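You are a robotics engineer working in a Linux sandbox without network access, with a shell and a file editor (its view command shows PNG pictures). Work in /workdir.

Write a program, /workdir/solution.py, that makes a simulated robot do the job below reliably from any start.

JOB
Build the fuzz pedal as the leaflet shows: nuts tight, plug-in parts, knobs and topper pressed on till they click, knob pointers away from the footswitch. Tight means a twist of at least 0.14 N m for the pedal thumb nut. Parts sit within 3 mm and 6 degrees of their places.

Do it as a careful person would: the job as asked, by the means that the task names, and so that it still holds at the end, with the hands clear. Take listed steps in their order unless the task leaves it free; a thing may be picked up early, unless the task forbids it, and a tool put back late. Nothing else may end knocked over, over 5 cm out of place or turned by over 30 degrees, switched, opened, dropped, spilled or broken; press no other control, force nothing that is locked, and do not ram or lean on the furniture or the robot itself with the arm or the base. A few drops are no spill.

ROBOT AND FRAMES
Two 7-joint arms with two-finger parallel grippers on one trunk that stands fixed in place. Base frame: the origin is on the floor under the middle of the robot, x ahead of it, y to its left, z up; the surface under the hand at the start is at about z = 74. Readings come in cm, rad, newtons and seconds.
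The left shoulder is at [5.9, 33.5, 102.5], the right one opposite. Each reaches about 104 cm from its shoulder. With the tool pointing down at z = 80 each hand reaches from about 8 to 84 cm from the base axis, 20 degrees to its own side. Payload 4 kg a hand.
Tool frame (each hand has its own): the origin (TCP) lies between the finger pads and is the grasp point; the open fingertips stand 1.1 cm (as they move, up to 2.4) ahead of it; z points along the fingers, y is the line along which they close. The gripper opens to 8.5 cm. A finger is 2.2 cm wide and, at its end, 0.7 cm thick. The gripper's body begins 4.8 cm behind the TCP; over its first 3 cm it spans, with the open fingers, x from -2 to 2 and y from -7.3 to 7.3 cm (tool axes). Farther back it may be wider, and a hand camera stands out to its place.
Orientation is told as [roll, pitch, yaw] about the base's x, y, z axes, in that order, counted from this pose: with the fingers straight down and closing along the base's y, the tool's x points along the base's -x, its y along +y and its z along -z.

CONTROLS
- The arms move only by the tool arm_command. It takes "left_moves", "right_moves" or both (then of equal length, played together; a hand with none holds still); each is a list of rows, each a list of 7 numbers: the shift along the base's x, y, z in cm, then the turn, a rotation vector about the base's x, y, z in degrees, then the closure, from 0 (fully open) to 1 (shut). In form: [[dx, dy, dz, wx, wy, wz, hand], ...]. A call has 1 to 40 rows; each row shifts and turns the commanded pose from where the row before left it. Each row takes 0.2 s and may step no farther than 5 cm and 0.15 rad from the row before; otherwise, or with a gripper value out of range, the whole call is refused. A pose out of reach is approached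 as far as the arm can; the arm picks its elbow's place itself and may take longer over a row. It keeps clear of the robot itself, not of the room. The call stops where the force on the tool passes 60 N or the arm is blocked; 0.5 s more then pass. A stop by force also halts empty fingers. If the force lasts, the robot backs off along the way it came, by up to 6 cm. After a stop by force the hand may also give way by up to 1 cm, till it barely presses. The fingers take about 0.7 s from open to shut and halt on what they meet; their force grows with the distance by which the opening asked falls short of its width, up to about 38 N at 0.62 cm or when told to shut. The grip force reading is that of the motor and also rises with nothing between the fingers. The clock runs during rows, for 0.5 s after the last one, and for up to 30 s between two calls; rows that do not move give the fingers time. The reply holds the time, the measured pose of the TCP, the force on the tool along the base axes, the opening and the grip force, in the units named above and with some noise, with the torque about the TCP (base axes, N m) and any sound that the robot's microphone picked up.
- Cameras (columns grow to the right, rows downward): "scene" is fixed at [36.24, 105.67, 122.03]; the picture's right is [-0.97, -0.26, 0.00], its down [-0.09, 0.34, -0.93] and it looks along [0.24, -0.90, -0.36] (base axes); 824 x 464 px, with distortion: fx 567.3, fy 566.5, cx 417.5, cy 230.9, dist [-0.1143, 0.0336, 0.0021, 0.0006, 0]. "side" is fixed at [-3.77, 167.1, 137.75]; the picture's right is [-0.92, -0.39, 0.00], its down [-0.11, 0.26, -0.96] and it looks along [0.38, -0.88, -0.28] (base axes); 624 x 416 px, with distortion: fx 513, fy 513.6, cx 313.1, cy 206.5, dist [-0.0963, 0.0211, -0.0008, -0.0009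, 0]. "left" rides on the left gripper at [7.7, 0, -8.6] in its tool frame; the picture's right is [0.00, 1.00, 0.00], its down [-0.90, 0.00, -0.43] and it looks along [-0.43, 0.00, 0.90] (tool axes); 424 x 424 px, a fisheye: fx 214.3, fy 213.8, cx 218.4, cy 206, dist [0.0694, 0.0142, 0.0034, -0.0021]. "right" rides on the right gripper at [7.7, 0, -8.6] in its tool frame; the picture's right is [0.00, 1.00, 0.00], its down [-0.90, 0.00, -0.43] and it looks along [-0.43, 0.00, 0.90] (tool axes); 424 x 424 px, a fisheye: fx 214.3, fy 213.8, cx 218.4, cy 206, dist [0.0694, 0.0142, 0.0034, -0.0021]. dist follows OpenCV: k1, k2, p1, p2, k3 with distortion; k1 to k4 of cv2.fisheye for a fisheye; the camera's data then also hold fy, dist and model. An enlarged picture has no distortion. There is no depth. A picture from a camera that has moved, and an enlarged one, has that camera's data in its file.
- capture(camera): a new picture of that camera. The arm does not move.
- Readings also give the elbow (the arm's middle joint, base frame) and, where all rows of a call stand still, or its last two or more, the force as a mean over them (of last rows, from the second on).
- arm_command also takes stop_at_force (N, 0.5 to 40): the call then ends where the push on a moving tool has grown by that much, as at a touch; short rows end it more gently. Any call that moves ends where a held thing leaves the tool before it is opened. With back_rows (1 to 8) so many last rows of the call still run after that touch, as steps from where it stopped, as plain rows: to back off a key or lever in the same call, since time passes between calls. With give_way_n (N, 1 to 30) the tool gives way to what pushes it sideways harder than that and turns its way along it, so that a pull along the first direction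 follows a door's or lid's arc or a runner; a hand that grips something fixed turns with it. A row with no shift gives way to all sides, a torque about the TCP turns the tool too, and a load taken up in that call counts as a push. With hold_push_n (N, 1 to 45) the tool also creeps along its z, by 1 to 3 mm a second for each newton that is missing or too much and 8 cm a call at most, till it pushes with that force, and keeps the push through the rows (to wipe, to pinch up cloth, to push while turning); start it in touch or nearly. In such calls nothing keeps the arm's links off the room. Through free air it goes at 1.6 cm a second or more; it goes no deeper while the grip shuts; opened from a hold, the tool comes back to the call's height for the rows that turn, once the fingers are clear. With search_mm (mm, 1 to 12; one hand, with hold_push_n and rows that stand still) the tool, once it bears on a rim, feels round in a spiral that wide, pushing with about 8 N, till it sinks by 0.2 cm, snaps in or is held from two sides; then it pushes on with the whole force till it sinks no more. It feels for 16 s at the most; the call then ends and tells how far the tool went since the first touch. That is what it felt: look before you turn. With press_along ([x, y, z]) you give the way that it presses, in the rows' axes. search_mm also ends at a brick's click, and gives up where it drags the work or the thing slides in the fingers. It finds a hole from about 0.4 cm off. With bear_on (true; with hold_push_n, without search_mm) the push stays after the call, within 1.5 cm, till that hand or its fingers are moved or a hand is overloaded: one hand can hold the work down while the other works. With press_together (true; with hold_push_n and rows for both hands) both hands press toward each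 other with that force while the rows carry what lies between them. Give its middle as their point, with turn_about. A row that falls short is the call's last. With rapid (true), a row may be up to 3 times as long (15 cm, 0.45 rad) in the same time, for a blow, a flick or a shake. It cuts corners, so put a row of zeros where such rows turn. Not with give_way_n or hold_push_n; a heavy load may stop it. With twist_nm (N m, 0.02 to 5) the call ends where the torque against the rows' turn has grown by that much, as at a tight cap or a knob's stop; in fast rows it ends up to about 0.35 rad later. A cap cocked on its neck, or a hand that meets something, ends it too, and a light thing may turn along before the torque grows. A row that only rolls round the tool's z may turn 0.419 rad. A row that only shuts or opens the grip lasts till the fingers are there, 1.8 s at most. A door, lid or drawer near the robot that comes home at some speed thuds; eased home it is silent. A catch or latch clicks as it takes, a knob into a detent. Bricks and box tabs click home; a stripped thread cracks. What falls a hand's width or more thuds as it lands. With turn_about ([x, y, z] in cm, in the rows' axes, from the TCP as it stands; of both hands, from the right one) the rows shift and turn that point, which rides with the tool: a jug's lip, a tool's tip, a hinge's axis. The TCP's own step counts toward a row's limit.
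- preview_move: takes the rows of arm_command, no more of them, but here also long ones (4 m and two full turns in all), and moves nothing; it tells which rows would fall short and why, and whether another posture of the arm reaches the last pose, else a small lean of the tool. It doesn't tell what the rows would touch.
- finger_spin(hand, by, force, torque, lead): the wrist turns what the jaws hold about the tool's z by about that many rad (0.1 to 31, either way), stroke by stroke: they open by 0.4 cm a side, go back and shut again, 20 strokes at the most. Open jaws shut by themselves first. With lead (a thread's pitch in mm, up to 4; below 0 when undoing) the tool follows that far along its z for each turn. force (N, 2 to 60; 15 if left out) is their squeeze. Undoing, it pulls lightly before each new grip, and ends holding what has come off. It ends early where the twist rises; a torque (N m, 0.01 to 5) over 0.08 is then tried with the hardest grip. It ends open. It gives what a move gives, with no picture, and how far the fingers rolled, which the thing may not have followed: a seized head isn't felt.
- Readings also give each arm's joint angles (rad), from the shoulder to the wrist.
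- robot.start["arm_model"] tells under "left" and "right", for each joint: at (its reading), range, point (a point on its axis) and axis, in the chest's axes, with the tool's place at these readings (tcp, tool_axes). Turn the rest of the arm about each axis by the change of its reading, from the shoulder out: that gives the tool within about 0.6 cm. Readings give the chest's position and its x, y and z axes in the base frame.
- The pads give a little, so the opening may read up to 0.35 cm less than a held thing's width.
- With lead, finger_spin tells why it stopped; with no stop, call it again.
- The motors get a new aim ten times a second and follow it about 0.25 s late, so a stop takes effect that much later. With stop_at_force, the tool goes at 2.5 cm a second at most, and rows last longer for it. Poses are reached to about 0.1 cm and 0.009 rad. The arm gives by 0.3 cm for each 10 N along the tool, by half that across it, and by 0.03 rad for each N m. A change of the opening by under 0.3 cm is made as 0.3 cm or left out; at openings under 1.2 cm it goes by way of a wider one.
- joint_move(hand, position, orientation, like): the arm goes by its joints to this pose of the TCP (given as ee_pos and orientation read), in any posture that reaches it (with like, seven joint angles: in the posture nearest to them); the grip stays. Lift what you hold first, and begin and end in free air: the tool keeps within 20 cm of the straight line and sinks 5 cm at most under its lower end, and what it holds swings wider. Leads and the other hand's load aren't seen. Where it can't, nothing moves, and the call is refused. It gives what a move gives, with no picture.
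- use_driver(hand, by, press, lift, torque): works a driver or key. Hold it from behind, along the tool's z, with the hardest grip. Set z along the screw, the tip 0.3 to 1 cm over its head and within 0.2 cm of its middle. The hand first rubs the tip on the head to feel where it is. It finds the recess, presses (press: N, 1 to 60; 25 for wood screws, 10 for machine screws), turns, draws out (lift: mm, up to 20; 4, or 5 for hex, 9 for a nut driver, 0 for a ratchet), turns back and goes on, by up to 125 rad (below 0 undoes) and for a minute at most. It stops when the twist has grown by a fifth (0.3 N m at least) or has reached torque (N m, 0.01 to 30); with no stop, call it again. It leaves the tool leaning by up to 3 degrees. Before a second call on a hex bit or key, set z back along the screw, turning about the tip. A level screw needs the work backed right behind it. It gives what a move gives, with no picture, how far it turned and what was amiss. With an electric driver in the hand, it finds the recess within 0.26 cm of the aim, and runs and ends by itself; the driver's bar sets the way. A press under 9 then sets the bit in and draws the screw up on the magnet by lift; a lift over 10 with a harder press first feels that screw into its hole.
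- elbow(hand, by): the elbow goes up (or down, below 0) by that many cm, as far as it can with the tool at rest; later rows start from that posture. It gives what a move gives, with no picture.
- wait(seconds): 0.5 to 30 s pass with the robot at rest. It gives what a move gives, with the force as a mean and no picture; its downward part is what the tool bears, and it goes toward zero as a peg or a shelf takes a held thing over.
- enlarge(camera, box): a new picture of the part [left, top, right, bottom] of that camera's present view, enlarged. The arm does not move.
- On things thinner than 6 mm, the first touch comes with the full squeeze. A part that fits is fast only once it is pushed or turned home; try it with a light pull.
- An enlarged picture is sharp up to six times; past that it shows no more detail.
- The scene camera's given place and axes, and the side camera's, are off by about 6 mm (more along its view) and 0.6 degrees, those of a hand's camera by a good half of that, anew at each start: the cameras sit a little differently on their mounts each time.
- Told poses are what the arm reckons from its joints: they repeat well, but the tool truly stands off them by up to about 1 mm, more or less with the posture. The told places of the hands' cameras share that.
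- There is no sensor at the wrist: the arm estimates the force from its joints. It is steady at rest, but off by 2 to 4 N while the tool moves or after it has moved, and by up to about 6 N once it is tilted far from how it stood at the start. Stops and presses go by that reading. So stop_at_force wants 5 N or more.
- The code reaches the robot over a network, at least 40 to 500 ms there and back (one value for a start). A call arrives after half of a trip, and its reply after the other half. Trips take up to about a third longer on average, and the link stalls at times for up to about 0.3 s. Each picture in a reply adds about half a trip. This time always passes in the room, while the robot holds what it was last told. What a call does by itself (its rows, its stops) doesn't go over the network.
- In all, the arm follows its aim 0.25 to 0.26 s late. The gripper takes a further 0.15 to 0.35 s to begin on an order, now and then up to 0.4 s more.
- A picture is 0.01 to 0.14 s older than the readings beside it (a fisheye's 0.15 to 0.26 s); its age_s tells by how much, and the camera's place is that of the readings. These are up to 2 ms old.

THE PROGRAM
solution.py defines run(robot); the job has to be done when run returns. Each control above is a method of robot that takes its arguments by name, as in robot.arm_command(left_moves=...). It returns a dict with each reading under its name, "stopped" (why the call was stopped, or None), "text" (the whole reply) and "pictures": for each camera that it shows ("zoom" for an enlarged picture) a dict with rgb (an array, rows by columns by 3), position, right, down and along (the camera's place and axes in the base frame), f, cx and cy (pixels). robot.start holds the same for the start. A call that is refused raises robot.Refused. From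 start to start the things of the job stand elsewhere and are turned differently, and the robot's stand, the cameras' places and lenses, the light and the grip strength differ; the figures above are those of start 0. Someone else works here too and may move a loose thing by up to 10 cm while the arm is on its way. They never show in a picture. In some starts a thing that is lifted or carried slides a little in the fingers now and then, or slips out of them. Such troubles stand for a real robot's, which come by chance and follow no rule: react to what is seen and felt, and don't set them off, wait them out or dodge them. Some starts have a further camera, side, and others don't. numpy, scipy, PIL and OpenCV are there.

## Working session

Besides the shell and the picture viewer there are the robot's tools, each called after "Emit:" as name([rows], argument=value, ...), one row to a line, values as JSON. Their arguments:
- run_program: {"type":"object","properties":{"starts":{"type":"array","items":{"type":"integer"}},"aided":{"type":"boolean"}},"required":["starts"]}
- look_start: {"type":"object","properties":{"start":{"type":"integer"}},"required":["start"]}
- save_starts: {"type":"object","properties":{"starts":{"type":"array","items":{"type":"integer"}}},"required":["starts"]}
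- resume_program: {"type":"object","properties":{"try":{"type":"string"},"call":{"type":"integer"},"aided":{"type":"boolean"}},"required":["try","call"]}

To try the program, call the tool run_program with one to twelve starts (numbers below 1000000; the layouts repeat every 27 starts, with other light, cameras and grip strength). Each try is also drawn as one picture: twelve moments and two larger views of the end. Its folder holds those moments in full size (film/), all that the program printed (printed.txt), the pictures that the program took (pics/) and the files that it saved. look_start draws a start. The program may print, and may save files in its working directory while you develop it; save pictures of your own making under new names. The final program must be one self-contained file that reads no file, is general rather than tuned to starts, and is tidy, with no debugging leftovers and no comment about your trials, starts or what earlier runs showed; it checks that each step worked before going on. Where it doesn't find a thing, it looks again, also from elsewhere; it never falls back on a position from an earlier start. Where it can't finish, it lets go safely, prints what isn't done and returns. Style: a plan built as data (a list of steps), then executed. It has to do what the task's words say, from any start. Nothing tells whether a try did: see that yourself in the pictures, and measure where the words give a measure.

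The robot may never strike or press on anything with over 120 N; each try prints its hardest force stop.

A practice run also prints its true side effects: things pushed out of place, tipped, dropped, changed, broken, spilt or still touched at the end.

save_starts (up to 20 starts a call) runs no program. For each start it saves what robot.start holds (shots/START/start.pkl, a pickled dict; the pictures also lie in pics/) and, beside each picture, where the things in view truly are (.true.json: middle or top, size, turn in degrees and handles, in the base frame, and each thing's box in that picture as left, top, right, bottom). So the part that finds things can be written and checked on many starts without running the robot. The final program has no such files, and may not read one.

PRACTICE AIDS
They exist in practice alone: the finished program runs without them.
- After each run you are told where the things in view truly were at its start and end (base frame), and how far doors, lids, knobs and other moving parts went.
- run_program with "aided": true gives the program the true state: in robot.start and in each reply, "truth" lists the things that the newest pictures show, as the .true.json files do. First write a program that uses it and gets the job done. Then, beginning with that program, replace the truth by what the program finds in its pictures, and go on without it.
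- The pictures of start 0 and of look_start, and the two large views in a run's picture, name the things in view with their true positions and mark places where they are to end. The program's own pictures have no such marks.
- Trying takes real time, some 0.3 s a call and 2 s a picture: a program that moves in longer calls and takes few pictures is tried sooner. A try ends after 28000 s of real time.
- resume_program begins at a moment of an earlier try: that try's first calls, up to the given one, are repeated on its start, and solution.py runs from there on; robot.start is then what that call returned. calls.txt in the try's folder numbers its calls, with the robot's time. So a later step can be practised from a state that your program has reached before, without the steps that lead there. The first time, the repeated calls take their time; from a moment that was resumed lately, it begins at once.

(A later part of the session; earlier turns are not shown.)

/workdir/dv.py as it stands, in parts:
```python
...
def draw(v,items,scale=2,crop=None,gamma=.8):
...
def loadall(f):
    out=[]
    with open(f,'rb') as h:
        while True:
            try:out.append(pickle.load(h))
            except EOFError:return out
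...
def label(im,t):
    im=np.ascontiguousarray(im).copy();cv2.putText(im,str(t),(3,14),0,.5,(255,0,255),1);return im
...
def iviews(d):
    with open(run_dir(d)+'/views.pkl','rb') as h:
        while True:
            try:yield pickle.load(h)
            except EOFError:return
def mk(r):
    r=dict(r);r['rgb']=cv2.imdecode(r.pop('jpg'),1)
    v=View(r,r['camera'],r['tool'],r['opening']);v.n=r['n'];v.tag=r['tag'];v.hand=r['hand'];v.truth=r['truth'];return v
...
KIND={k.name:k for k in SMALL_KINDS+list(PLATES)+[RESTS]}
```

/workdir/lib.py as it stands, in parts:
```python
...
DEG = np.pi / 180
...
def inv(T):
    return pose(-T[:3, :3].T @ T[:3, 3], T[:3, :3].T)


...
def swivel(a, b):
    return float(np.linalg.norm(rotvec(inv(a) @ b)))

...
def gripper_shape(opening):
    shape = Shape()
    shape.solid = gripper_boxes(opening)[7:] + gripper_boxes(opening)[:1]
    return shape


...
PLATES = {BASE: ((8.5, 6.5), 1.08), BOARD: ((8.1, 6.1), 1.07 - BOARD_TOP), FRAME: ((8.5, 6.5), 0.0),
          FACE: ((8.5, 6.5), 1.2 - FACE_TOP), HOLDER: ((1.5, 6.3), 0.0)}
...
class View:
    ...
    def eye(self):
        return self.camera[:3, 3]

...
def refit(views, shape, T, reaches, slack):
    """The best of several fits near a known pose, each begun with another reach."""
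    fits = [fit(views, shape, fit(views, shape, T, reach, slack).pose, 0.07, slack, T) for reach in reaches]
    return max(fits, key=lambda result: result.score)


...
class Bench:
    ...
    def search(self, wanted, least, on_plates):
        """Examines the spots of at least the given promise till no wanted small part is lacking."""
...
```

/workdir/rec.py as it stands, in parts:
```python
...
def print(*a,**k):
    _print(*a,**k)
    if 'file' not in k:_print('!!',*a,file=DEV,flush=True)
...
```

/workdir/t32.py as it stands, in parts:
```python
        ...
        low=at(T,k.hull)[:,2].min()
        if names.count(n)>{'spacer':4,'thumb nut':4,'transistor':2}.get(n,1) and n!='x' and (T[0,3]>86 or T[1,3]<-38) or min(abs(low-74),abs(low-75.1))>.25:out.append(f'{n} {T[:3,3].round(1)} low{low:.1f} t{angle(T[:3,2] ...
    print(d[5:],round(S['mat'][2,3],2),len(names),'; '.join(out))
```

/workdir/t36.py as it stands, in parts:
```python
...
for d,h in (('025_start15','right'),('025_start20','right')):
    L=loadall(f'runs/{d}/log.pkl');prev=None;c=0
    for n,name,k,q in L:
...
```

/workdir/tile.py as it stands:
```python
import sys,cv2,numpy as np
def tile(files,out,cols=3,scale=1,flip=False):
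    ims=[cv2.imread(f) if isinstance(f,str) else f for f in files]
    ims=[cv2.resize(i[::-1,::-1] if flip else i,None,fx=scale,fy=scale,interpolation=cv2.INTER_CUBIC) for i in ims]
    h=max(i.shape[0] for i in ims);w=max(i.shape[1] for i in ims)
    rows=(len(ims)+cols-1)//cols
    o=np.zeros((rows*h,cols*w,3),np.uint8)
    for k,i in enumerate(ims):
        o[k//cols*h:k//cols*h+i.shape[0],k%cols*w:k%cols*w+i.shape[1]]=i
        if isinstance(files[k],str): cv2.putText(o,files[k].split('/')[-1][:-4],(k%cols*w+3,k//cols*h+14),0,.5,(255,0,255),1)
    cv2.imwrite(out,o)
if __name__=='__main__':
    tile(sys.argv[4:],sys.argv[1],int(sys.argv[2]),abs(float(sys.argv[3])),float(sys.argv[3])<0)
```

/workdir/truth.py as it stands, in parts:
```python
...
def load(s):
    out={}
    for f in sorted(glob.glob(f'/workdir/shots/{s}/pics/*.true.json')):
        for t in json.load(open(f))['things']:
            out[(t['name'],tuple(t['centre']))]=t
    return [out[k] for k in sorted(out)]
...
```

```bash
cd /workdir && grep -E "^  (76[89]|77[0-9]|78[0-9]|79[0-6]) " runs/025_start14/dev.txt | cut -c1-260; echo; grep -E "^  (64[3-9]|65[0-9]|66[0-9]|67[0-9]|68[0-8]) " runs/025_start16/dev.txt | cut -c1-200 | grep -v "steady\|travel"
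```

```text
  768 fit look_at_seat red knob 0.69 n127 d [ 0.155 -0.     0.005] r [ 0. -0. -0.] at [75.887  4.345 81.753]
  768 pointer look_at_seat -0.4
  769 t1687 travel<push_with_fingertips r [75.84  4.31 89.29] F [ 0.2 -0.4  0.4] w 0.0  
  770 t1689 steady<push_with_fingertips r [75.87  4.36 86.48] F [-0.7 -1.4  1.2] w 0.0  
  771 t1690 descend<sink r [75.89  4.31 85.18] F [ 0.2 -1.7  2.6] w 0.0  
  772 t1692 push_home<push_with_fingertips r [75.89  4.33 85.15] F [-1.2 -3.2  8.5] w 0.0  
  773 t1694 push_home<push_with_fingertips r [75.89  4.32 85.14] F [-2.7 -3.4 12.1] w 0.0  
  774 t1695 push_home<push_with_fingertips r [75.88  4.31 85.13] F [-4.7 -4.4 16.4] w 0.0  
  775 t1697 push_home<push_with_fingertips r [75.87  4.3  85.12] F [-4.  -3.6 19.3] w 0.0  
  776 t1698 push_home<push_with_fingertips r [75.94  4.35 85.03] F [-5.5 -4.4 23. ] w 0.0  
  777 t1700 push_home<push_with_fingertips r [75.94  4.35 84.98] F [-5.7 -4.9 27.3] w 0.0  
  778 t1702 push_home<push_with_fingertips r [75.93  4.34 84.97] F [-5.6 -4.8 32.2] w 0.0  
  779 t1704 push_home<push_with_fingertips r [76.01  4.35 85.03] F [-0.3 -0.6  3.3] w 0.0  stopped in row 5 (right hand): the arm was blocked; the commanded pose is now the measured one
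  780 t1705 push_home<push_with_fingertips r [76.07  4.37 84.95] F [-12.8  -8.   32.1] w 0.0  
  781 t1707 push_home<push_with_fingertips r [76.09  4.38 85.  ] F [ 0.  -1.2  7.4] w 0.0  
  782 t1708 push_with_fingertips<press r [75.88  4.35 86.89] F [-0.2 -1.3 -0.9] w 0.0  
  783 t1710 set_opening<push_with_fingertips r [75.89  4.33 86.85] F [-0.3 -1.2 -0.8] w 2.99  
  784 t1711 look_at_seat<push_with_fingertips r [75.9   4.35 89.33] F [-1.7 -0.9 -0.3] w 2.99  
  785 fit look_at_seat red knob 0.71 n127 d [ 0.12  -0.006 -0.02 ] r [-0.1  0.   0. ] at [75.851  4.34  81.728]
  785 pointer look_at_seat -0.1
  786 t1713 travel<push_with_fingertips r [75.81  4.34 89.24] F [ 0.6 -0.6 -0.6] w 0.0  
  787 t1715 steady<push_with_fingertips r [75.79  4.32 86.46] F [ 0.8 -1.3  0.3] w 0.0  
  788 t1716 descend<sink r [75.78  4.4  85.1 ] F [-0.1 -0.6 -0.6] w 0.0  
  789 t1718 push_home<push_with_fingertips r [75.95  4.41 85.03] F [-2.8 -2.5  9.3] w 0.0  
  790 t1719 push_home<push_with_fingertips r [75.86  4.36 85.01] F [-0.9 -1.6 11.2] w 0.0  
  791 t1721 push_home<push_with_fingertips r [75.85  4.36 84.99] F [-2.  -2.9 15.9] w 0.0  
  792 t1723 push_home<push_with_fingertips r [75.84  4.36 84.99] F [-2.7 -4.2 19.6] w 0.0  
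  793 t1724 push_home<push_with_fingertips r [75.83  4.36 84.98] F [-2.8 -5.2 23.7] w 0.0  
  794 t1726 push_home<push_with_fingertips r [75.82  4.36 84.97] F [-3.  -6.  27.6] w 0.0  heard: snap
  795 t1728 push_home<push_with_fingertips r [75.88  4.38 85.02] F [-1.6 -2.5  7.7] w 0.0  
  796 t1729 push_with_fingertips<press r [75.86  4.3  86.8 ] F [ 0.  -1.1 -1.6] w 0.0  

  643 fit look_at_seat black knob 0.68 n125 d [ 0.121  0.108 -0.008] r [-0.  -0.1 -0. ] at [75.713  1.455 81.748]
  643 pointer look_at_seat 0.8
  646 t1515 descend<sink r [75.93  1.59 85.28] F [ 1.9 -1.5  1.5] w 0.0  
  647 t1516 push_home<push_with_fingertips r [75.97  1.6  85.25] F [-0.1 -2.2  8.7] w 0.0  
  648 t1518 push_home<push_with_fingertips r [75.96  1.61 85.24] F [-0.5 -2.7 11.5] w 0.0  
  649 t1520 push_home<push_with_fingertips r [75.99  1.6  85.22] F [-1.5 -2.6 15.2] w 0.0  
  650 t1522 push_home<push_with_fingertips r [76.03  1.66 85.14] F [-0.1 -2.5 19.2] w 0.0  
  651 t1524 push_home<push_with_fingertips r [76.02  1.64 85.09] F [-0.8 -3.1 23.5] w 0.0  
  652 t1525 push_home<push_with_fingertips r [76.02  1.63 85.08] F [-1.5 -3.3 27.7] w 0.0  
  653 t1528 push_home<push_with_fingertips r [76.11  1.68 85.14] F [ 0.  -1.1  1. ] w 0.0  stopped in row 5 (right hand): the arm was blocked; the commanded pose is now the measured one
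  654 t1529 push_home<push_with_fingertips r [76.07  1.68 85.05] F [-10.7  -7.1  31. ] w 0.0  
  655 t1532 push_home<push_with_fingertips r [76.12  1.68 85.11] F [-0.2 -2.8  3.5] w 0.0  stopped in row 5 (right hand): the arm was blocked; the commanded pose is now the measured one
  656 t1533 push_home<push_with_fingertips r [76.07  1.66 85.1 ] F [ 1.5 -1.4  5.4] w 0.0  
  657 t1535 push_with_fingertips<press r [75.96  1.57 87.11] F [ 0.6 -1.9 -0.1] w 0.0  
  658 t1536 set_opening<push_with_fingertips r [75.94  1.56 87.11] F [ 0.6 -1.6 -1.4] w 3.0  
  659 t1538 look_at_seat<push_with_fingertips r [75.92  1.55 89.68] F [ 2.5 -0.7 -1.5] w 3.0  
  660 fit look_at_seat black knob 0.63 n126 d [ 0.124  0.143 -0.001] r [ 0.  0. -0.] at [75.715  1.491 81.755]
  660 pointer look_at_seat 1.9
  663 t1543 descend<sink r [75.91  1.61 85.15] F [1.3 1.2 2.2] w 0.0  
  664 t1545 push_home<push_with_fingertips r [76.    1.6  85.11] F [-0.2 -2.4  8.4] w 0.0  
  665 t1547 push_home<push_with_fingertips r [76.   1.6 85.1] F [ 0.2 -1.8 11.8] w 0.0  
  666 t1549 push_home<push_with_fingertips r [75.99  1.61 85.09] F [ 0.2 -2.1 15.5] w 0.0  
  667 t1550 push_home<push_with_fingertips r [75.98  1.62 85.09] F [-0.8 -3.  19.2] w 0.0  
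  668 t1552 push_home<push_with_fingertips r [75.98  1.62 85.08] F [-0.7 -3.  23. ] w 0.0  
  669 t1554 push_home<push_with_fingertips r [75.97  1.61 85.07] F [-1.9 -4.3 27.9] w 0.0  
  670 t1556 push_home<push_with_fingertips r [75.96  1.61 85.06] F [-3.  -5.6 33.3] w 0.0  
  671 t1558 push_home<push_with_fingertips r [76.01  1.61 85.13] F [ 0.2 -1.3  2.3] w 0.0  stopped in row 5 (right hand): the arm was blocked; the commanded pose is now the measured one
  672 t1560 push_home<push_with_fingertips r [76.02  1.62 85.06] F [-13.7  -7.6  32.5] w 0.0  
  673 t1561 push_home<push_with_fingertips r [76.05  1.64 85.11] F [-1.7 -1.8  7.9] w 0.0  
  674 t1563 push_with_fingertips<press r [75.9   1.56 86.98] F [ 2.8 -2.6 -2.3] w 0.0  
  675 t1564 set_opening<push_with_fingertips r [75.91  1.57 86.96] F [ 2.6 -2.6 -2.3] w 3.0  
  676 t1566 look_at_seat<push_with_fingertips r [75.9   1.57 89.46] F [-0.9 -0.7  0.1] w 3.0  
  677 fit look_at_seat black knob 0.63 n126 d [ 0.19   0.128 -0.007] r [0. 0. 0.] at [75.782  1.475 81.749]
  677 pointer look_at_seat 1.8
  680 t1571 descend<sink r [76.    1.64 85.14] F [ 0.5 -1.3  0.6] w 0.0  
  681 t1573 push_home<push_with_fingertips r [76.04  1.66 85.12] F [-0.1 -1.7  7.8] w 0.0  
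  682 t1575 push_home<push_with_fingertips r [76.05  1.68 85.11] F [-0.2 -2.5 12.4] w 0.0  
  683 t1577 push_home<push_with_fingertips r [76.05  1.68 85.1 ] F [ 0.2 -1.9 15.8] w 0.0  
  684 t1578 push_home<push_with_fingertips r [76.05  1.68 85.09] F [-1.7 -3.  19.8] w 0.0  
  685 t1580 push_home<push_with_fingertips r [76.05  1.68 85.07] F [-2.6 -2.9 23.5] w 0.0  heard: snap
  686 t1582 push_home<push_with_fingertips r [76.06  1.72 85.14] F [-1.  -3.1  7.3] w 0.0  
  687 t1583 push_with_fingertips<press r [75.97  1.58 86.73] F [ 0.7 -3.  -0.8] w 0.0  
  688 t1585 set_opening<push_with_fingertips r [75.96  1.62 86.87] F [ 2.2 -2.3 -1.5] w 3.0  
```

```bash
cd /workdir && cat > fin.py <<'EOF'
"""python3 fin.py rundirs: last truth of each thing relative to the base"""
import sys,pickle,numpy as np
np.set_printoptions(precision=2,suppress=True,linewidth=200)
for d in sys.argv[1:]:
    f=open(f'runs/{d}/log.pkl','rb');last={}
    while 1:
        try:n,name,k,r=pickle.load(f)
        except Exception:break
        T=r.get('truth') or []
        b=[t for t in T if 'base' in t['name']]
        if not b:continue
        b=b[0];a=np.radians(b['yaw']+90);R=np.array([[np.cos(a),np.sin(a),0],[-np.sin(a),np.cos(a),0],[0,0,1]])
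        if R[0,0]<0:R=np.diag([-1,-1,1])@R
        for t in T:
            p=R@(np.array(t['centre'])-b['centre'])
            if t is not b and abs(p[0])<8 and abs(p[1])<6:last[t['name']+str(np.round(p[:2]/4).astype(int)) if 'spacer' in t['name'] or 'nut' in t['name'] or 'transistor' in t['name'] else t['name']]=(p,t['tilt'],n)
    print(d,'; '.join(f"{k.split()[-1][:4] if '[' not in k else k.split('[')[0].split()[-1][:4]} {v[0]}^{v[1]}".replace('[ ','[') for k,v in last.items() if 'spacer' not in k))
EOF
python3 fin.py 025_start14 025_start16 025_start21 025_start23 | cut -c1-700
```

```text
025_start14 boar [0.  0.  1.4]^0; modu [0.6 0.  0.3]^0; tran [0.7 4.1 0.3]^0; tran [0.6 -4.3  0.3]^0; batt [-2.6  0.   0.2]^0; fram [0.1 -0.1 -0.1]^0; plat [-0.1  0.   3.1]^0; nut [7.  5.  2.8]^0; nut [1.9 5.2 6.1]^0
025_start16 boar [0.  0.  1.4]^0; modu [0.6  -0.11  0.3 ]^0; tran [0.67 4.19 0.3 ]^0; tran [0.63 -4.21  0.3 ]^0; batt [-2.5  -0.06  0.3 ]^3; fram [0.1 -0.1 -0.1]^0; plat [-0.1 -0.1  3.1]^0; nut [4.8 5.6 6.2]^1; nut [6.99 4.98 2.8 ]^0
025_start21 boar [-0.  -0.1  1.4]^0; modu [0.6  -0.01  0.4 ]^0; tran [0.67 4.19 0.3 ]^0; tran [0.63 -4.21  0.3 ]^0; batt [-2.6  -0.05  0.4 ]^13; fram [0.1 -0.1 -0.1]^0; plat [-0.1 -0.1  3.1]^0; nut [6.99 4.88 2.8 ]^0
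025_start23 boar [0.  0.  1.4]^0; modu [0.6 -0.1  0.3]^0; tran [0.7 4.2 0.3]^4; tran [0.7 -4.2  0.3]^0; batt [-2.6 -0.1  0.2]^1; fram [0.1 -0.1 -0.1]^0; plat [-0.1  0.   3.1]^0; nut [6.9 5.  2.8]^0
```

```bash
cd /workdir && awk '/== step 10/,/== step 11/' runs/025_start21/dev.txt | cut -c1-170 | tail -24
```

```text
  371 t790 travel<sight_seat r [67.64 -2.44 86.01] F [0.1 1.  0.8] w 4.8 T[67.8,-2.4,83.9]^0 
  373 fit sight_pedal S:circuit board 0.80 n608 d [-0.017  0.058  0.028] r [-0. -0.  0.] at [72.589 -2.418 76.236]
  374 fit look_at_load battery 0.71 n190 d [-0.069  0.008  0.061] r [ 0.1 -2.4  0.1] at [-0.078  0.008  2.27 ]
  374 fit look_at_load battery 0.61 n184 d [-0.04   0.002 -0.009] r [-0.  0.  0.] at [-0.049  0.002  2.201]
  375 t793 line_up<lay r [69.8  -2.43 85.99] F [ 1.6 -0.7 -0.7] w 4.8 T[70.1,-2.5,83.8]^2 
  376 t796 descend<line_up r [69.79 -2.4  82.47] F [ 1.7  2.7 -0.1] w 4.8 T[70.1,-2.4,80.3]^2 
  377 t798 steady<line_up r [69.8  -2.37 81.7 ] F [ 1.  -0.4 -0.7] w 4.8 T[70.1,-2.4,79.5]^2 
  378 t799 descend<sink r [69.88 -2.36 81.12] F [-1.5  0.9  4. ] w 4.8 T[70.2,-2.4,79.0]^3 
  379 t803 wiggle<work_in r [69.89 -2.38 81.11] F [-0.6  1.6  5.7] w 4.8 T[70.2,-2.4,79.0]^3 
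  380 t804 descend<sink r [69.89 -2.39 81.11] F [-0.3  1.3  0. ] w 4.8 T[70.2,-2.4,79.0]^3 stopped in row 1 (right hand): FORCE
  381 t808 wiggle<work_in r [69.79 -2.4  81.11] F [-0.8 -1.   5.5] w 4.8 T[70.1,-2.4,79.0]^3 
  382 t809 descend<sink r [69.84 -2.36 81.1 ] F [-1.  -0.8 10.1] w 4.8 T[70.1,-2.4,79.0]^3 
  383 t810 descend<sink r [69.84 -2.35 81.1 ] F [-1.5 -0.3 11. ] w 4.8 T[70.2,-2.4,79.0]^3 
  384 t814 wiggle<work_in r [69.88 -2.35 81.12] F [-0.2  1.3  5.8] w 4.8 T[70.2,-2.4,79.0]^3 
  385 t815 descend<sink r [69.85 -2.39 81.14] F [0.4 3.4 2. ] w 4.8 T[70.1,-2.4,79.0]^3 stopped in row 2 (right hand): FORCE
  386 t819 wiggle<work_in r [69.89 -2.4  81.13] F [-0.6  0.6  6.7] w 4.8 T[70.2,-2.4,79.0]^3 
  387 t821 set_opening<let_go r [69.89 -2.41 81.13] F [0.6 1.2 0.6] w 5.6  
  388 t822 let_go<lay r [69.82 -2.41 83.17] F [0.5 1.8 0. ] w 5.6  
  389 t824 look_at_seat<lay r [69.78 -2.4  85.61] F [3.  1.5 0.8] w 5.6  
  390 fit look_at_seat battery 0.47 n197 d [ 0.011 -0.035  0.011] r [ 0.   0.  -0.2] at [69.999 -2.452 78.456]
   T pedal base [72.5, -2.5, 78.3] -90.0 0
   T block battery [70.1, -2.4, 78.7] -90.0 14
STATE 11 call 390 real 1432 cpu 110
== step 11 make room
```

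```bash
cd /workdir && awk '/== step 10/,/== step 11/' runs/025_start16/dev.txt | cut -c1-150 | tail -19; grep -h "look_at_seat battery" runs/02[45]_start*/dev.txt | awk '{print $5}' | tr '\n' ' '; echo; grep -h "T block battery" runs/02[345]_start*/dev.txt | awk '{print $6,$8}' | tr '\n' ';'; echo;  grep -h -A1 "look_at_load battery" runs/02[45]_start*/dev.txt | grep "fit" | awk '{print $5}' | tr '\n' ' '
```

```text
  433 t937 pick_up<_rpick r [ 57.69 -29.52  80.55] F [ 2.4 -0.8 -2.9] w 4.8 T[57.9,-29.5,78.4]^0 
  434 t941 travel<sight_seat r [67.64 -2.71 86.03] F [ 0.9 -1.5 -2.5] w 4.8 T[67.9,-2.7,83.9]^0 
  436 fit sight_pedal S:circuit board 0.82 n633 d [-0.041  0.074  0.026] r [ 0.  -0.  -0.1] at [72.697 -2.583 76.276]
  437 fit look_at_load battery 0.72 n185 d [-0.07   0.006  0.115] r [-0.  -2.7  0.1] at [-0.012  0.006  2.31 ]
  437 fit look_at_load battery 0.59 n185 d [-0.024 -0.002 -0.005] r [ 0.  0. -0.] at [ 0.034 -0.002  2.19 ]
  438 t944 line_up<lay r [69.79 -2.61 86.02] F [ 0.2 -1.7 -2.3] w 4.8 T[70.1,-2.6,83.9]^3 
  439 t947 descend<line_up r [69.82 -2.58 82.52] F [ 0.8 -0.6 -0.9] w 4.8 T[70.1,-2.6,80.4]^3 
  440 t949 steady<line_up r [69.75 -2.62 81.64] F [ 1.1 -3.2  0.3] w 4.8 T[70.0,-2.6,79.5]^3 
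  441 t951 steady<line_up r [69.84 -2.55 81.8 ] F [ 1.1 -0.7 -1. ] w 4.8 T[70.2,-2.5,79.6]^3 
  442 t952 descend<sink r [69.8  -2.54 80.76] F [ 2.  -0.1  2.6] w 4.8 T[70.1,-2.5,78.6]^3 
  443 t953 descend<sink r [69.8  -2.54 80.76] F [ 2.1 -0.2  3.8] w 4.8 T[70.1,-2.5,78.6]^3 
  444 t954 set_opening<let_go r [69.87 -2.59 80.66] F [-0.3 -4.2 -0.8] w 5.56  
  445 t956 let_go<lay r [69.82 -2.59 83.06] F [ 1.6 -3.5 -0.5] w 5.56  
  446 t958 look_at_seat<lay r [69.85 -2.62 85.61] F [ 0.8 -2.3 -0.7] w 5.56  
  447 fit look_at_seat battery 0.64 n195 d [0.027 0.018 0.015] r [-0.  0.  0.] at [70.123 -2.568 78.499]
   T pedal base [72.6, -2.5, 78.3] -90.0 0
   T block battery [70.1, -2.5, 78.6] -90.0 3
STATE 11 call 447 real 1622 cpu 131
== step 11 make room
0.65 0.61 0.60 0.59 0.65 0.66 0.67 0.61 0.67 0.67 0.64 0.64 0.66 0.67 0.71 0.47 0.65 0.69 
78.5] 1;78.5] 0;78.6] 1;78.6] 2;78.6] 3;78.6] 0;78.5] 1;78.5] 1;78.5] 0;78.6] 2;78.5] 0;78.6] 0;78.6] 3;78.5] 3;78.5] 0;78.5] 0;78.5] 0;78.7] 14;78.5] 1;78.6] 1;
0.72 0.63 0.73 0.73 0.72 0.55 0.63 0.53 0.69 0.58 0.70 0.60 0.70 0.69 0.72 0.61 0.71 0.64 0.71 0.62 0.71 0.59 0.64 0.54 0.72 0.59 0.70 0.60 0.69 0.66 0.73 0.69 0.63 0.61 0.70 0.63 0.71 0.61 0.71 0.56 0.69 0.65 0.75 0.62 
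```

```bash
cd /workdir && awk '/== step 8/,/== step 10/' runs/025_start23/dev.txt | grep "push_home\|sink\|let_go\|   T \|wiggle" | cut -c1-170; cat src/p20_fit.py | sed -n 60,177p
```

```text
  310 t599 set_opening<let_go r [ 60.1  -29.88  77.7 ] F [0.6 0.4 1.5] w 1.7  
  311 t600 let_go<set_down r [ 60.09 -29.84  80.14] F [ 0.8 -0.1  0.8] w 1.7  
  329 t642 set_opening<let_go r [ 60.04 -30.28  77.75] F [-1.5  0.1  0.8] w 1.7  
  330 t644 let_go<set_down r [ 60.02 -30.27  80.21] F [-1.6 -0.4  0.6] w 1.7  
  352 t688 descend<sink r [71.6   2.55 81.07] F [ 0.1 -1.6  1.1] w 0.93 T[73.2,1.6,79.0]^5 stopped in row 2 (right hand): FORCE
  353 t689 push_home<plug_in r [71.6   2.56 80.94] F [-1.3 -1.8  9. ] w 0.93 T[73.2,1.6,78.9]^5 
  354 t691 push_home<plug_in r [71.59  2.6  80.84] F [-3.7 -2.1 10.6] w 0.93 T[73.2,1.6,78.8]^5 
  355 t693 push_home<plug_in r [71.6   2.61 80.58] F [-3.9 -3.  15.5] w 0.93 T[73.2,1.6,78.6]^5 heard: snap
  356 t694 push_home<plug_in r [71.63  2.61 80.6 ] F [-1.2 -2.   5.7] w 0.93 T[73.2,1.6,78.6]^5 
  357 t696 set_opening<let_go r [71.62  2.61 80.61] F [ 0.2 -2.1 -0.2] w 1.7  
  358 t697 let_go<plug_in r [71.58  2.55 82.61] F [ 1.6 -1.  -0.4] w 1.7  
   T pedal base [72.5, -2.5, 78.3] -90.0 0
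   T germanium transistor [73.2, 1.6, 78.6] 134.0 5
  369 t723 set_opening<let_go r [ 60.03 -29.4   77.78] F [1.3 0.4 0.6] w 1.7  
  370 t724 let_go<set_down r [ 60.02 -29.41  80.25] F [0.2 1.3 0.1] w 1.7  
  393 t771 descend<sink r [72.24 -8.31 80.88] F [-3.  -2.   4.5] w 0.96 T[73.2,-6.7,79.0]^1 
  394 t773 push_home<plug_in r [72.25 -8.33 80.73] F [-3.7 -2.7  8.2] w 0.96 T[73.2,-6.7,78.8]^1 
  395 t774 push_home<plug_in r [72.24 -8.3  80.42] F [-3.5 -2.1  8.1] w 0.93 T[73.2,-6.7,78.5]^1 heard: snap
  396 t776 push_home<plug_in r [72.25 -8.29 80.42] F [-4.3 -2.4  6.1] w 0.93 T[73.2,-6.7,78.5]^1 
  397 t778 set_opening<let_go r [72.24 -8.3  80.43] F [-0.8 -1.2 -0.3] w 1.7  
  398 t779 let_go<plug_in r [72.3  -8.32 82.42] F [ 0.4 -0.9 -0.8] w 1.7  
   T pedal base [72.5, -2.5, 78.3] -90.0 0
   T germanium transistor [73.2, -6.7, 78.6] -109.0 1
        slope = np.linalg.norm(profile[:, 2:] - profile[:, :-2], axis=2) / 2
        mid, before, after = slope[:, 1:-1], slope[:, :-2], slope[:, 2:]
        peak = (mid >= before) & (mid > after)
        worth = peak * mid / (mid + 2 * FAINT) * np.exp(-(steps[2:-2] / reach) ** 2)
        rows, best = np.arange(len(uv)), worth.argmax(1)
        m, b, a = mid[rows, best], before[rows, best], after[rows, best]
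        offset = steps[2:-2][best] + np.clip((a - b) / (4 * m - 2 * a - 2 * b + 1e-6), -0.5, 0.5)
        return offset, m * peak[rows, best]

    def edge_map(self, radius):
        """For eight directions of the normal, how firm an edge lies within radius pixels of each pixel."""
        radius = int(np.clip(round(radius), 1, 12))
        if radius not in self.edge_maps:
            gx, gy = (cv2.Sobel(self.image, cv2.CV_32F, *order, scale=1 / 8) for order in ((1, 0), (0, 1)))
            xx, xy, yy = (cv2.blur((a * b).sum(2), (3, 3)) for a, b in ((gx, gx), (gx, gy), (gy, gy)))
            disc = cv2.getStructuringElement(cv2.MORPH_ELLIPSE, (radius | 1, radius | 1))
            layers = []
            for a in np.arange(8) * np.pi / 4:
                lead = np.maximum((xx - yy) * np.cos(a) + 2 * xy * np.sin(a) - 0.3 * (xx + yy), 0) / 0.7
                firm = cv2.dilate(firmness(np.sqrt(lead)).astype(np.float32), disc)
                layers.append(255 * cv2.GaussianBlur(firm, (0, 0), radius / 2))
            self.edge_maps = {radius: np.array(layers, np.uint8)}
        return self.edge_maps[radius]

    def motion(self, points, normals):
        """How many pixels each point goes along its normal for a shift by 1 cm along x, y and z."""
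        p = (points - self.eye) @ self.camera[:3, :3]
        inward = -(normals * p[:, :2]).sum(1, keepdims=True) / p[:, 2:]
        return self.f / p[:, 2:] * np.concatenate([normals, inward], 1) @ self.camera[:3, :3].T


FAINT = 4.0


@dataclass
class Fit:
    pose: np.ndarray
    score: float
    points: int


def firmness(contrast):
    return contrast ** 2 / (contrast ** 2 + FAINT ** 2)


def match(view, shape, T, reach):
    """Edge matches of a shape in a view: points, their motion, their misses in pixels, their weights."""
    points, uv, normals = view.outline(shape, T)
    if not len(points):
        return points, points, np.zeros(0), np.zeros(0)
    miss, contrast = view.find_edges(uv, normals, reach)
    return points, view.motion(points, normals), miss, firmness(contrast)


def fit(views, shape, T, reach=0.2, slack=(1, 1, 1, 1, 1, 1), prior=None):
    """Moves the shape till its edges lie on the pictures' edges.

    reach is how far off (cm) it may be at first; slack is how far it may differ from the prior
    along and about x, y and z. A list of shapes gives one for each view.
    """
    shapes = shape if isinstance(shape, list) else [shape] * len(views)
    prior = T if prior is None else prior
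    scale = np.mean([v.f / np.linalg.norm(v.eye - T[:3, 3]) for v in views])
    stiffness = np.diag(16 / np.square(slack))
    for pixels in np.geomspace(max(reach * scale, 3), 2, 7):
        points, motion, miss, firm = map(np.concatenate, zip(*(match(*p, T, pixels) for p in zip(views, shapes))))
        J = np.concatenate([motion, np.cross(points - T[:3, 3], motion)], 1)
        off = np.concatenate([prior[:3, 3] - T[:3, 3], rotvec(prior[:3, :3] @ T[:3, :3].T)])
        step = np.zeros(6)
        for width in (0.6, 0.4, 0.3):
            weight = firm / (1 + ((miss - J @ step) / max(width * pixels, 0.8)) ** 2) ** 2
            H = J.T @ (J * weight[:, None]) + stiffness
            step = np.linalg.solve(H, J.T @ (weight * miss) + stiffness @ off)
        T = pose(T[:3, 3] + step[:3], rot(step[3:]) @ T[:3, :3])
    return Fit(T, *agreement(views, shapes, T))


def refit(views, shape, T, reaches, slack):
    """The best of several fits near a known pose, each begun with another reach."""
    fits = [fit(views, shape, fit(views, shape, T, reach, slack).pose, 0.07, slack, T) for reach in reaches]
    return max(fits, key=lambda result: result.score)


def agreement(views, shapes, T):
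    """The share of the visible edge points that lie on an edge, and how many are visible."""
    shapes = shapes if isinstance(shapes, list) else [shapes] * len(views)
    _, _, miss, firm = map(np.concatenate, zip(*(match(*p, T, 3) for p in zip(views, shapes))))
    return float((firm * np.exp(-(miss / 1.8) ** 2)).sum() / max(len(miss), 1)), len(miss)


def lattice(xy, z, step):
    """Shifts of up to xy sideways and z upward or downward."""
    ranges = [np.arange(-int(r / step), int(r / step) + 1) * step for r in (xy, xy, z)]
    return np.stack(np.meshgrid(*ranges), -1).reshape(-1, 3)


def scan(views, shape, poses, shifts, tolerance):
    """Tries each pose with each shift; gives for each pose its best score and place, the best first."""
    shapes = shape if isinstance(shape, list) else [shape] * len(views)
    middle = poses[0][:3, 3]
    tables = []
    for view in views:
        moves = np.round(view.pixels(middle + shifts) - view.pixels(middle)).astype(int).clip(-200, 200)
        pad = int(abs(moves).max())
        edges = np.pad(view.edge_map(tolerance * view.f / np.linalg.norm(view.eye - middle)), ((0, 0), (pad, pad), (pad, pad)))
        moves, which = np.unique(moves @ [1, edges.shape[2]], return_inverse=True)
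        tables.append((edges, pad, moves, which))
    found = []
    for T in poses:
        total, count = np.zeros(len(shifts)), 4
        for view, shape, (edges, pad, moves, which) in zip(views, shapes, tables):
            _, uv, normals = view.outline(shape, T, rough=True)
            layer = np.round(np.arctan2(normals[:, 1], normals[:, 0]) * 8 / np.pi).astype(int) % 8
            index = np.ravel_multi_index((layer, *(np.round(uv).astype(int) + pad).T[::-1]), edges.shape)
            total += edges.ravel()[index[:, None] + moves].sum(0, dtype=np.uint32)[which]
            count += len(uv)
        found.append((total.max() / count / 255, shifted(T, shifts[total.argmax()])))
    return sorted(found, key=lambda entry: -entry[0])
```

```bash
cd /workdir && cat fv.py && python3 fv.py 025_start16 437 && ls -t pics | head -2
```

```text
"""python3 fv.py rundir n1 n2 ...: draws the logged fits on their views"""
from dv import *
import sys
d='runs/'+sys.argv[1];ns=[int(a) for a in sys.argv[2:]]
F=loadall(d+'/fits.pkl');ims=[]
for r in iviews(d):
    if r['n'] in ns:
        v=mk(r);fs=[f for f in F if v.n in f['n']];items=[]
        if fs:
            f=fs[-1];sh=SIGHTS[KIND[f['shape'][2:]]] if f['shape'].startswith('S:') else TIPS[KIND[f['shape'][2:]]] if f['shape'].startswith('T:') else KIND[f['shape']].shape
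            items=[(sh,v.tool@f['T'] if f['tool'] else f['T'])]
        ims.append(label(draw(v,items,1.5),f'{v.n} {v.tag}'))
tile(ims,'pics/a.png',min(3,len(ims)),1)
a.png
b.png
```

View /workdir/pics/a.png

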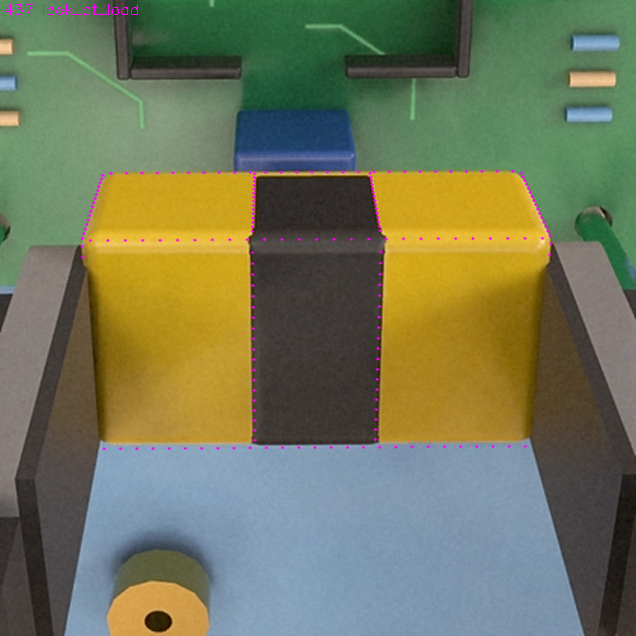

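```bash
cd /workdir && cat > t37.py <<'EOF'
import re,glob,sys
for kind in sys.argv[1:]:
  print('##',kind)
  for f in sorted(glob.glob('runs/02[45]_start*/dev.txt')):
    L=open(f).read().split('\n')
    for i,l in enumerate(L):
        if 'fit look_at_load '+kind in l and 'fit look_at_load' in L[i+1] and 'fit look_at_load' not in L[i-1]:
            a=re.search(r' (\d\.\d\d) n\d+ d \[(.*?)\] r \[(.*?)\]',l);b=re.search(r' (\d\.\d\d) n\d+',L[i+1])
            nxt=[x for x in L[i+2:i+4] if 'line_up<' in x]
            if not nxt:continue
            before=[x for x in L[i-6:i] if '^' in x]
            t=lambda x:(re.search(r'\^(\d+)',x) or [0,'?'])[1]
            print(f"{f[14:16]}:{a[1]}/{b[1]} r{float(a[3].split()[1]):.1f} {t(before[-1]) if before else '?'}>{t(nxt[0])}",end=' | ')
  print()
EOF
python3 t37.py battery module transistor thumb
```

```text
## battery
12:0.72/0.63 r0.5 0>0 | 13:0.72/0.55 r1.9 0>2 | 2/:0.63/0.53 r0.7 3>3 | 4/:0.69/0.58 r0.2 0>0 | 6/:0.70/0.60 r0.3 0>1 | 7/:0.72/0.61 r1.1 0>2 | 8/:0.71/0.64 r0.4 0>0 | 9/:0.71/0.62 r-2.3 0>2 | 14:0.71/0.59 r0.2 1>0 | 15:0.64/0.54 r0.2 0>0 | 16:0.72/0.59 r-2.7 0>3 | 17:0.70/0.60 r-2.7 1>3 | 18:0.69/0.66 r0.1 0>0 | 19:0.73/0.69 r0.4 0>0 | 20:0.70/0.63 r0.8 0>0 | 21:0.71/0.61 r-2.4 0>2 | 22:0.71/0.56 r1.2 0>1 | 23:0.75/0.62 r1.0 0>1 | 
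## module
10:0.71/0.55 r0.4 0>1 | 12:0.63/0.72 r-1.9 0>0 | 13:0.93/0.71 r5.4 0>5 | 2/:0.60/0.68 r-1.9 0>0 | 4/:0.90/0.84 r0.2 1>1 | 6/:0.87/0.78 r0.3 0>0 | 7/:0.89/0.79 r0.5 1>1 | 8/:0.71/0.50 r0.5 1>1 | 9/:0.90/0.88 r-0.0 1>1 | 14:0.81/0.72 r0.4 1>1 | 15:0.91/0.87 r0.5 1>1 | 16:0.79/0.40 r-0.2 0>0 | 17:0.87/0.74 r0.6 0>1 | 18:0.93/0.90 r0.4 1>1 | 19:0.92/0.83 r0.4 1>1 | 20:0.61/0.67 r-1.7 1>1 | 21:0.85/0.60 r0.5 1>1 | 22:0.88/0.77 r0.5 0>1 | 23:0.73/0.62 r0.7 0>1 | 
## transistor
12:0.72/0.59 r0.5 1>1 | 12:0.63/0.58 r0.8 0>0 | 13:0.70/0.69 r1.0 0>0 | 13:0.68/0.65 r1.8 1>1 | 2/:0.68/0.52 r1.8 1>2 | 2/:0.58/0.53 r-3.9 10>1 | 2/:0.75/0.79 r2.3 0>0 | 4/:0.71/0.70 r2.6 1>1 | 4/:0.58/0.53 r2.3 2>2 | 6/:0.77/0.58 r1.2 1>2 | 6/:0.81/0.75 r0.9 0>0 | 7/:0.82/0.76 r0.6 0>1 | 7/:0.70/0.65 r0.7 3>3 | 8/:0.77/0.74 r0.4 0>0 | 8/:0.78/0.66 r0.4 1>1 | 9/:0.69/0.51 r4.2 1>4 | 9/:0.65/0.59 r0.2 1>1 | 14:0.80/0.65 r3.6 1>4 | 14:0.72/0.64 r2.1 4>5 | 15:0.84/0.62 r1.6 1>1 | 15:0.81/0.70 r0.9 2>2 | 16:0.75/0.66 r1.5 1>1 | 16:0.57/0.68 r-2.2 1>1 | 17:0.72/0.62 r1.5 4>4 | 17:0.75/0.72 r1.2 1>2 | 18:0.82/0.73 r0.7 1>1 | 18:0.72/0.68 r-0.1 2>2 | 19:0.75/0.80 r1.1 1>1 | 19:0.65/0.67 r3.1 1>1 | 20:0.77/0.69 r3.4 2>3 | 21:0.71/0.43 r2.6 0>3 | 21:0.78/0.65 r0.7 2>2 | 22:0.74/0.79 r2.5 0>0 | 22:0.64/0.67 r-0.7 0>0 | 23:0.82/0.67 r1.1 0>1 | 23:0.78/0.63 r0.5 1>1 | 
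## thumb
14:0.86/0.84 r-0.1 0>0 | 15:0.88/0.88 r0.1 0>0 | 16:0.85/0.78 r-0.9 1>0 | 17:0.84/0.83 r0.3 0>0 | 17:0.86/0.82 r0.4 1>1 | 17:0.84/0.66 r-1.1 1>0 | 17:0.84/0.84 r-0.2 1>1 | 18:0.76/0.62 r1.2 3>2 | 18:0.84/0.81 r-0.0 0>0 | 19:0.85/0.81 r0.1 0>0 | 20:0.85/0.80 r-0.5 1>1 | 21:0.84/0.81 r-0.3 1>1 | 23:0.78/0.68 r-1.2 2>2 | 
```

```bash
cd /workdir && cat dv.py | head -40; cat > t38.py <<'EOF'
from dv import *
import glob,sys
out=[]
for d in sorted(glob.glob('runs/02[45]_start*')):
    F=[f for f in loadall(d+'/fits.pkl') if f['who']=='look_at_load' and KIND[f['shape']] not in PLATES]
    first={}
    for f in F:first.setdefault(f['n'][0],f)
    for r in iviews(d):
        if r['n'] in first:
            f=first[r['n']];kind=KIND[f['shape']]
            out.append((d,r['n'],f['shape'],f['T0'],r))
pickle.dump(out,open('inhand.pkl','wb'));print(len(out))
EOF
python3 t38.py; ls -la inhand.pkl
```

```text
from lib import *
import pickle,glob
from tile import tile
np.set_printoptions(precision=3,suppress=True,linewidth=170)
def told(p):
    R=np.stack([p['right'],p['down'],p['along']],1);u,_,vt=np.linalg.svd(R)
    return pose(p['position'],u@vt)
NOM=pose([7.69,0,-8.59],np.stack([[0,1,0],unit([-.9027,0,-.4303]),unit([-.4303,0,.9027])],1))
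def oldview(f,opening=8.53,fix=np.eye(4)):
    p=pickle.load(open(f,'rb'));c=told(p)
    return View(p,c@fix,c@inv(NOM),opening)
def draw(v,items,scale=2,crop=None,gamma=.8):
    im=cv2.resize((255*(v.rgb[...,::-1]/255.)**gamma).astype(np.uint8),None,fx=scale,fy=scale,interpolation=cv2.INTER_CUBIC)
    allp=[]
    for k,(s,T) in enumerate(items):
        _,uv,_=v.outline(s,T)
        for u in (uv+.5)*scale-.5:
            cv2.circle(im,tuple(int(round(a*16)) for a in u),12,[(255,0,255),(0,255,255),(0,0,255),(255,255,0)][k%4],-1,cv2.LINE_AA,4);allp.append(u)
    if crop and allp:
        c=((np.min(allp,0)+np.max(allp,0))/2).astype(int)
        im=cv2.getRectSubPix(im,(crop,crop),(float(c[0]),float(c[1])))
    return im
def loadall(f):
    out=[]
    with open(f,'rb') as h:
        while True:
            try:out.append(pickle.load(h))
            except EOFError:return out
def run_dir(k):
    return sorted(glob.glob(f'/workdir/runs/{int(k):03d}_*'))[-1] if str(k).isdigit() else k
def views(d):
    out=[]
    for r in loadall(run_dir(d)+'/views.pkl'):
        r['rgb']=cv2.imdecode(r.pop('jpg'),1)
        v=View(r,r['camera'],r['tool'],r['opening']);v.n=r['n'];v.tag=r['tag'];v.hand=r['hand'];v.truth=r['truth'];out.append(v)
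    return out
def log(d):return loadall(run_dir(d)+'/log.pkl')
def label(im,t):
    im=np.ascontiguousarray(im).copy();cv2.putText(im,str(t),(3,14),0,.5,(255,0,255),1);return im
def sheet(V,out='pics/a.png',cols=4,scale=1):tile([label(v.rgb[...,::-1],f'{v.n} {v.tag}') for v in V],out,cols,scale)
356
-rw-r--r-- 1 agent agent 80749245 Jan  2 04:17 inhand.pkl
```

```bash
cd /workdir && cat > t39.py <<'EOF'
from dv import *
import collections
D=pickle.load(open('inhand.pkl','rb'));R=collections.defaultdict(list)
for d,n,name,T0,r in D:
    kind=KIND[name];v=mk(dict(r));tool=v.tool
    v.camera=inv(tool)@v.camera;v.screens=[(gripper_shape(v.opening),np.eye(4))]
    W=tool@T0
    tr=[t for t in r['truth'] or [] if np.linalg.norm(np.array(t['centre'])-W[:3,3])<.7 and max(t['size'])<6]
    A=refit([v],kind.shape,T0,(.12,.25),(.05,.02,.05,.002,.002,.002))
    B=refit([v],kind.shape,T0,(.12,.25),(.2,.05,.2,.002,.002,.002))
    C=refit([v],kind.shape,T0,(.12,.25),(.2,.05,.2,.02,.1,.02))
    tl=lambda T:np.degrees(np.arccos(min(1,abs((tool@T)[2,2]))))
    R[name].append((d[9:],n,A,B,C,T0,tool,tr[0] if tr else None))
pickle.dump(dict(R),open('inhand_fits.pkl','wb'))
EOF
time python3 t39.py; cat > t40.py <<'EOF'
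from dv import *
R=pickle.load(open('inhand_fits.pkl','rb'))
for name,L in R.items():
    L=[l for l in L if l[-1] is not None]
    if not L:continue
    rows=[]
    for d,n,A,B,C,T0,tool,t in L:
        tl=lambda T:np.degrees(np.arccos(min(1,abs((tool@T)[2,2]))))
        tt=t['tilt'];tt=min(tt,180-tt)
        if tl(T0)>20:continue
        e=lambda T:np.linalg.norm(((tool@T)[:3,3]-t['centre'])[:2])
        rows.append([A.score,B.score,C.score,abs(tl(T0)-tt),abs(tl(C.pose)-tt),e(T0),e(A.pose),e(B.pose),e(C.pose),swivel(C.pose,T0)/DEG])
    rows=np.array(rows);print(name,len(rows),'mean',rows.mean(0).round(3))
    for r in rows:
        if r[3]>2.2 or r[4]>2.2:print('    ',r.round(2))
EOF
python3 t40.py
```

```text
spacer 80 mean [0.808 0.825 0.841 0.337 0.518 0.063 0.062 0.061 0.059 0.452]
     [0.82 0.87 0.95 0.68 4.   0.05 0.05 0.05 0.01 5.1 ]
     [0.86 0.89 0.95 0.88 4.28 0.16 0.16 0.15 0.09 5.17]
module 19 mean [0.715 0.795 0.812 0.507 0.956 0.057 0.057 0.058 0.059 0.907]
     [0.71 0.81 0.93 0.08 5.43 0.16 0.12 0.12 0.15 5.36]
transistor 57 mean [0.648 0.665 0.732 0.81  1.234 0.059 0.058 0.063 0.057 1.406]
     [0.53 0.58 0.58 9.89 6.04 0.13 0.06 0.05 0.08 3.91]
     [0.79 0.77 0.75 0.05 2.35 0.07 0.03 0.03 0.06 2.32]
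     [0.65 0.74 0.7  2.85 2.13 0.01 0.02 0.04 0.04 0.75]
     [0.51 0.61 0.69 0.5  3.7  0.12 0.04 0.07 0.01 4.23]
     [0.65 0.64 0.8  0.67 2.35 0.05 0.05 0.11 0.06 3.63]
     [0.64 0.65 0.72 3.75 1.99 0.14 0.13 0.13 0.12 2.07]
     [0.62 0.66 0.72 3.8  2.7  0.05 0.05 0.05 0.05 1.51]
     [0.43 0.52 0.71 0.33 2.31 0.01 0.02 0.02 0.01 2.63]
     [0.79 0.78 0.74 0.34 2.84 0.04 0.01 0.01 0.03 2.53]
battery 22 mean [0.614 0.666 0.699 0.422 1.016 0.086 0.086 0.102 0.099 1.011]
     [0.53 0.61 0.63 2.76 2.05 0.05 0.04 0.1  0.09 0.73]
     [0.59 0.64 0.72 0.22 2.47 0.02 0.04 0.07 0.07 2.66]
     [0.61 0.66 0.71 0.11 2.4  0.05 0.04 0.06 0.05 2.38]
black knob 12 mean [0.588 0.675 0.7   0.322 0.843 0.088 0.067 0.081 0.069 0.915]
     [0.56 0.64 0.63 0.23 2.25 0.04 0.04 0.06 0.04 2.03]
     [0.52 0.59 0.72 0.31 2.3  0.11 0.13 0.15 0.12 2.01]
thumb nut 34 mean [0.771 0.798 0.829 0.611 0.477 0.063 0.058 0.066 0.067 0.54 ]
     [0.62 0.66 0.76 2.71 1.53 0.06 0.07 0.1  0.09 1.23]
real	0m39.817s
user	0m39.750s
sys	0m0.264s
```

```bash
cd /workdir && cat > t41.py <<'EOF'
from dv import *
R=pickle.load(open('inhand_fits.pkl','rb'));D={(d[9:],n):r for d,n,name,T0,r in pickle.load(open('inhand.pkl','rb'))}
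ims=[]
for name,L in R.items():
    for d,n,A,B,C,T0,tool,t in L:
        if t and swivel(C.pose,T0)/DEG>4.9 and name in('spacer','module'):
            print(name,d,n,t['centre'],t['tilt'],t['yaw'],(tool@T0)[:3,3],(tool@B.pose)[:3,3],(tool@C.pose)[:3,3],(tool@T0)[:3,2],(tool@C.pose)[:3,2])
            v=mk(dict(D[d,n]))
            ims+=[label(draw(v,[(KIND[name].shape,tool@F.pose)],1),f'{d} {n} {k}') for k,F in(('B',B),('C',C))]
tile(ims[:6],'pics/a.png',2,1)
EOF
python3 t41.py
```

```text
spacer start11 577 [77.8, -6.6, 83.0] 1 -7.0 [77.76  -6.566 83.187] [77.759 -6.577 83.122] [77.81  -6.6   83.099] [-0.004 -0.004 -1.   ] [ 0.074 -0.046 -0.996]
spacer start23 217 [63.5, -7.7, 83.2] 1 -68.0 [63.337 -7.705 83.241] [63.35  -7.702 83.195] [63.41  -7.697 83.16 ] [-0.002 -0.001  1.   ] [-0.092 -0.002  0.996]
module start13 703 [70.7, -12.6, 83.9] 0 90.0 [ 70.811 -12.492  84.089] [ 70.746 -12.489  84.134] [ 70.801 -12.488  84.135] [-0.001  0.001  1.   ] [-0.095  0.001  0.996]
module start6 457 [64.7, -41.7, 79.8] 92 -30.0 [ 64.508 -41.972  79.782] [ 64.521 -41.95   79.749] [ 64.52  -41.951  79.721] [-0.499 -0.867  0.001] [-0.493 -0.864 -0.108]
module start14 331 [66.7, -21.7, 79.9] 89 0.0 [ 66.745 -21.847  79.916] [ 66.745 -21.856  79.933] [ 66.745 -21.88   79.92 ] [-0.002 -1.    -0.003] [ 0.004 -0.996 -0.089]
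```

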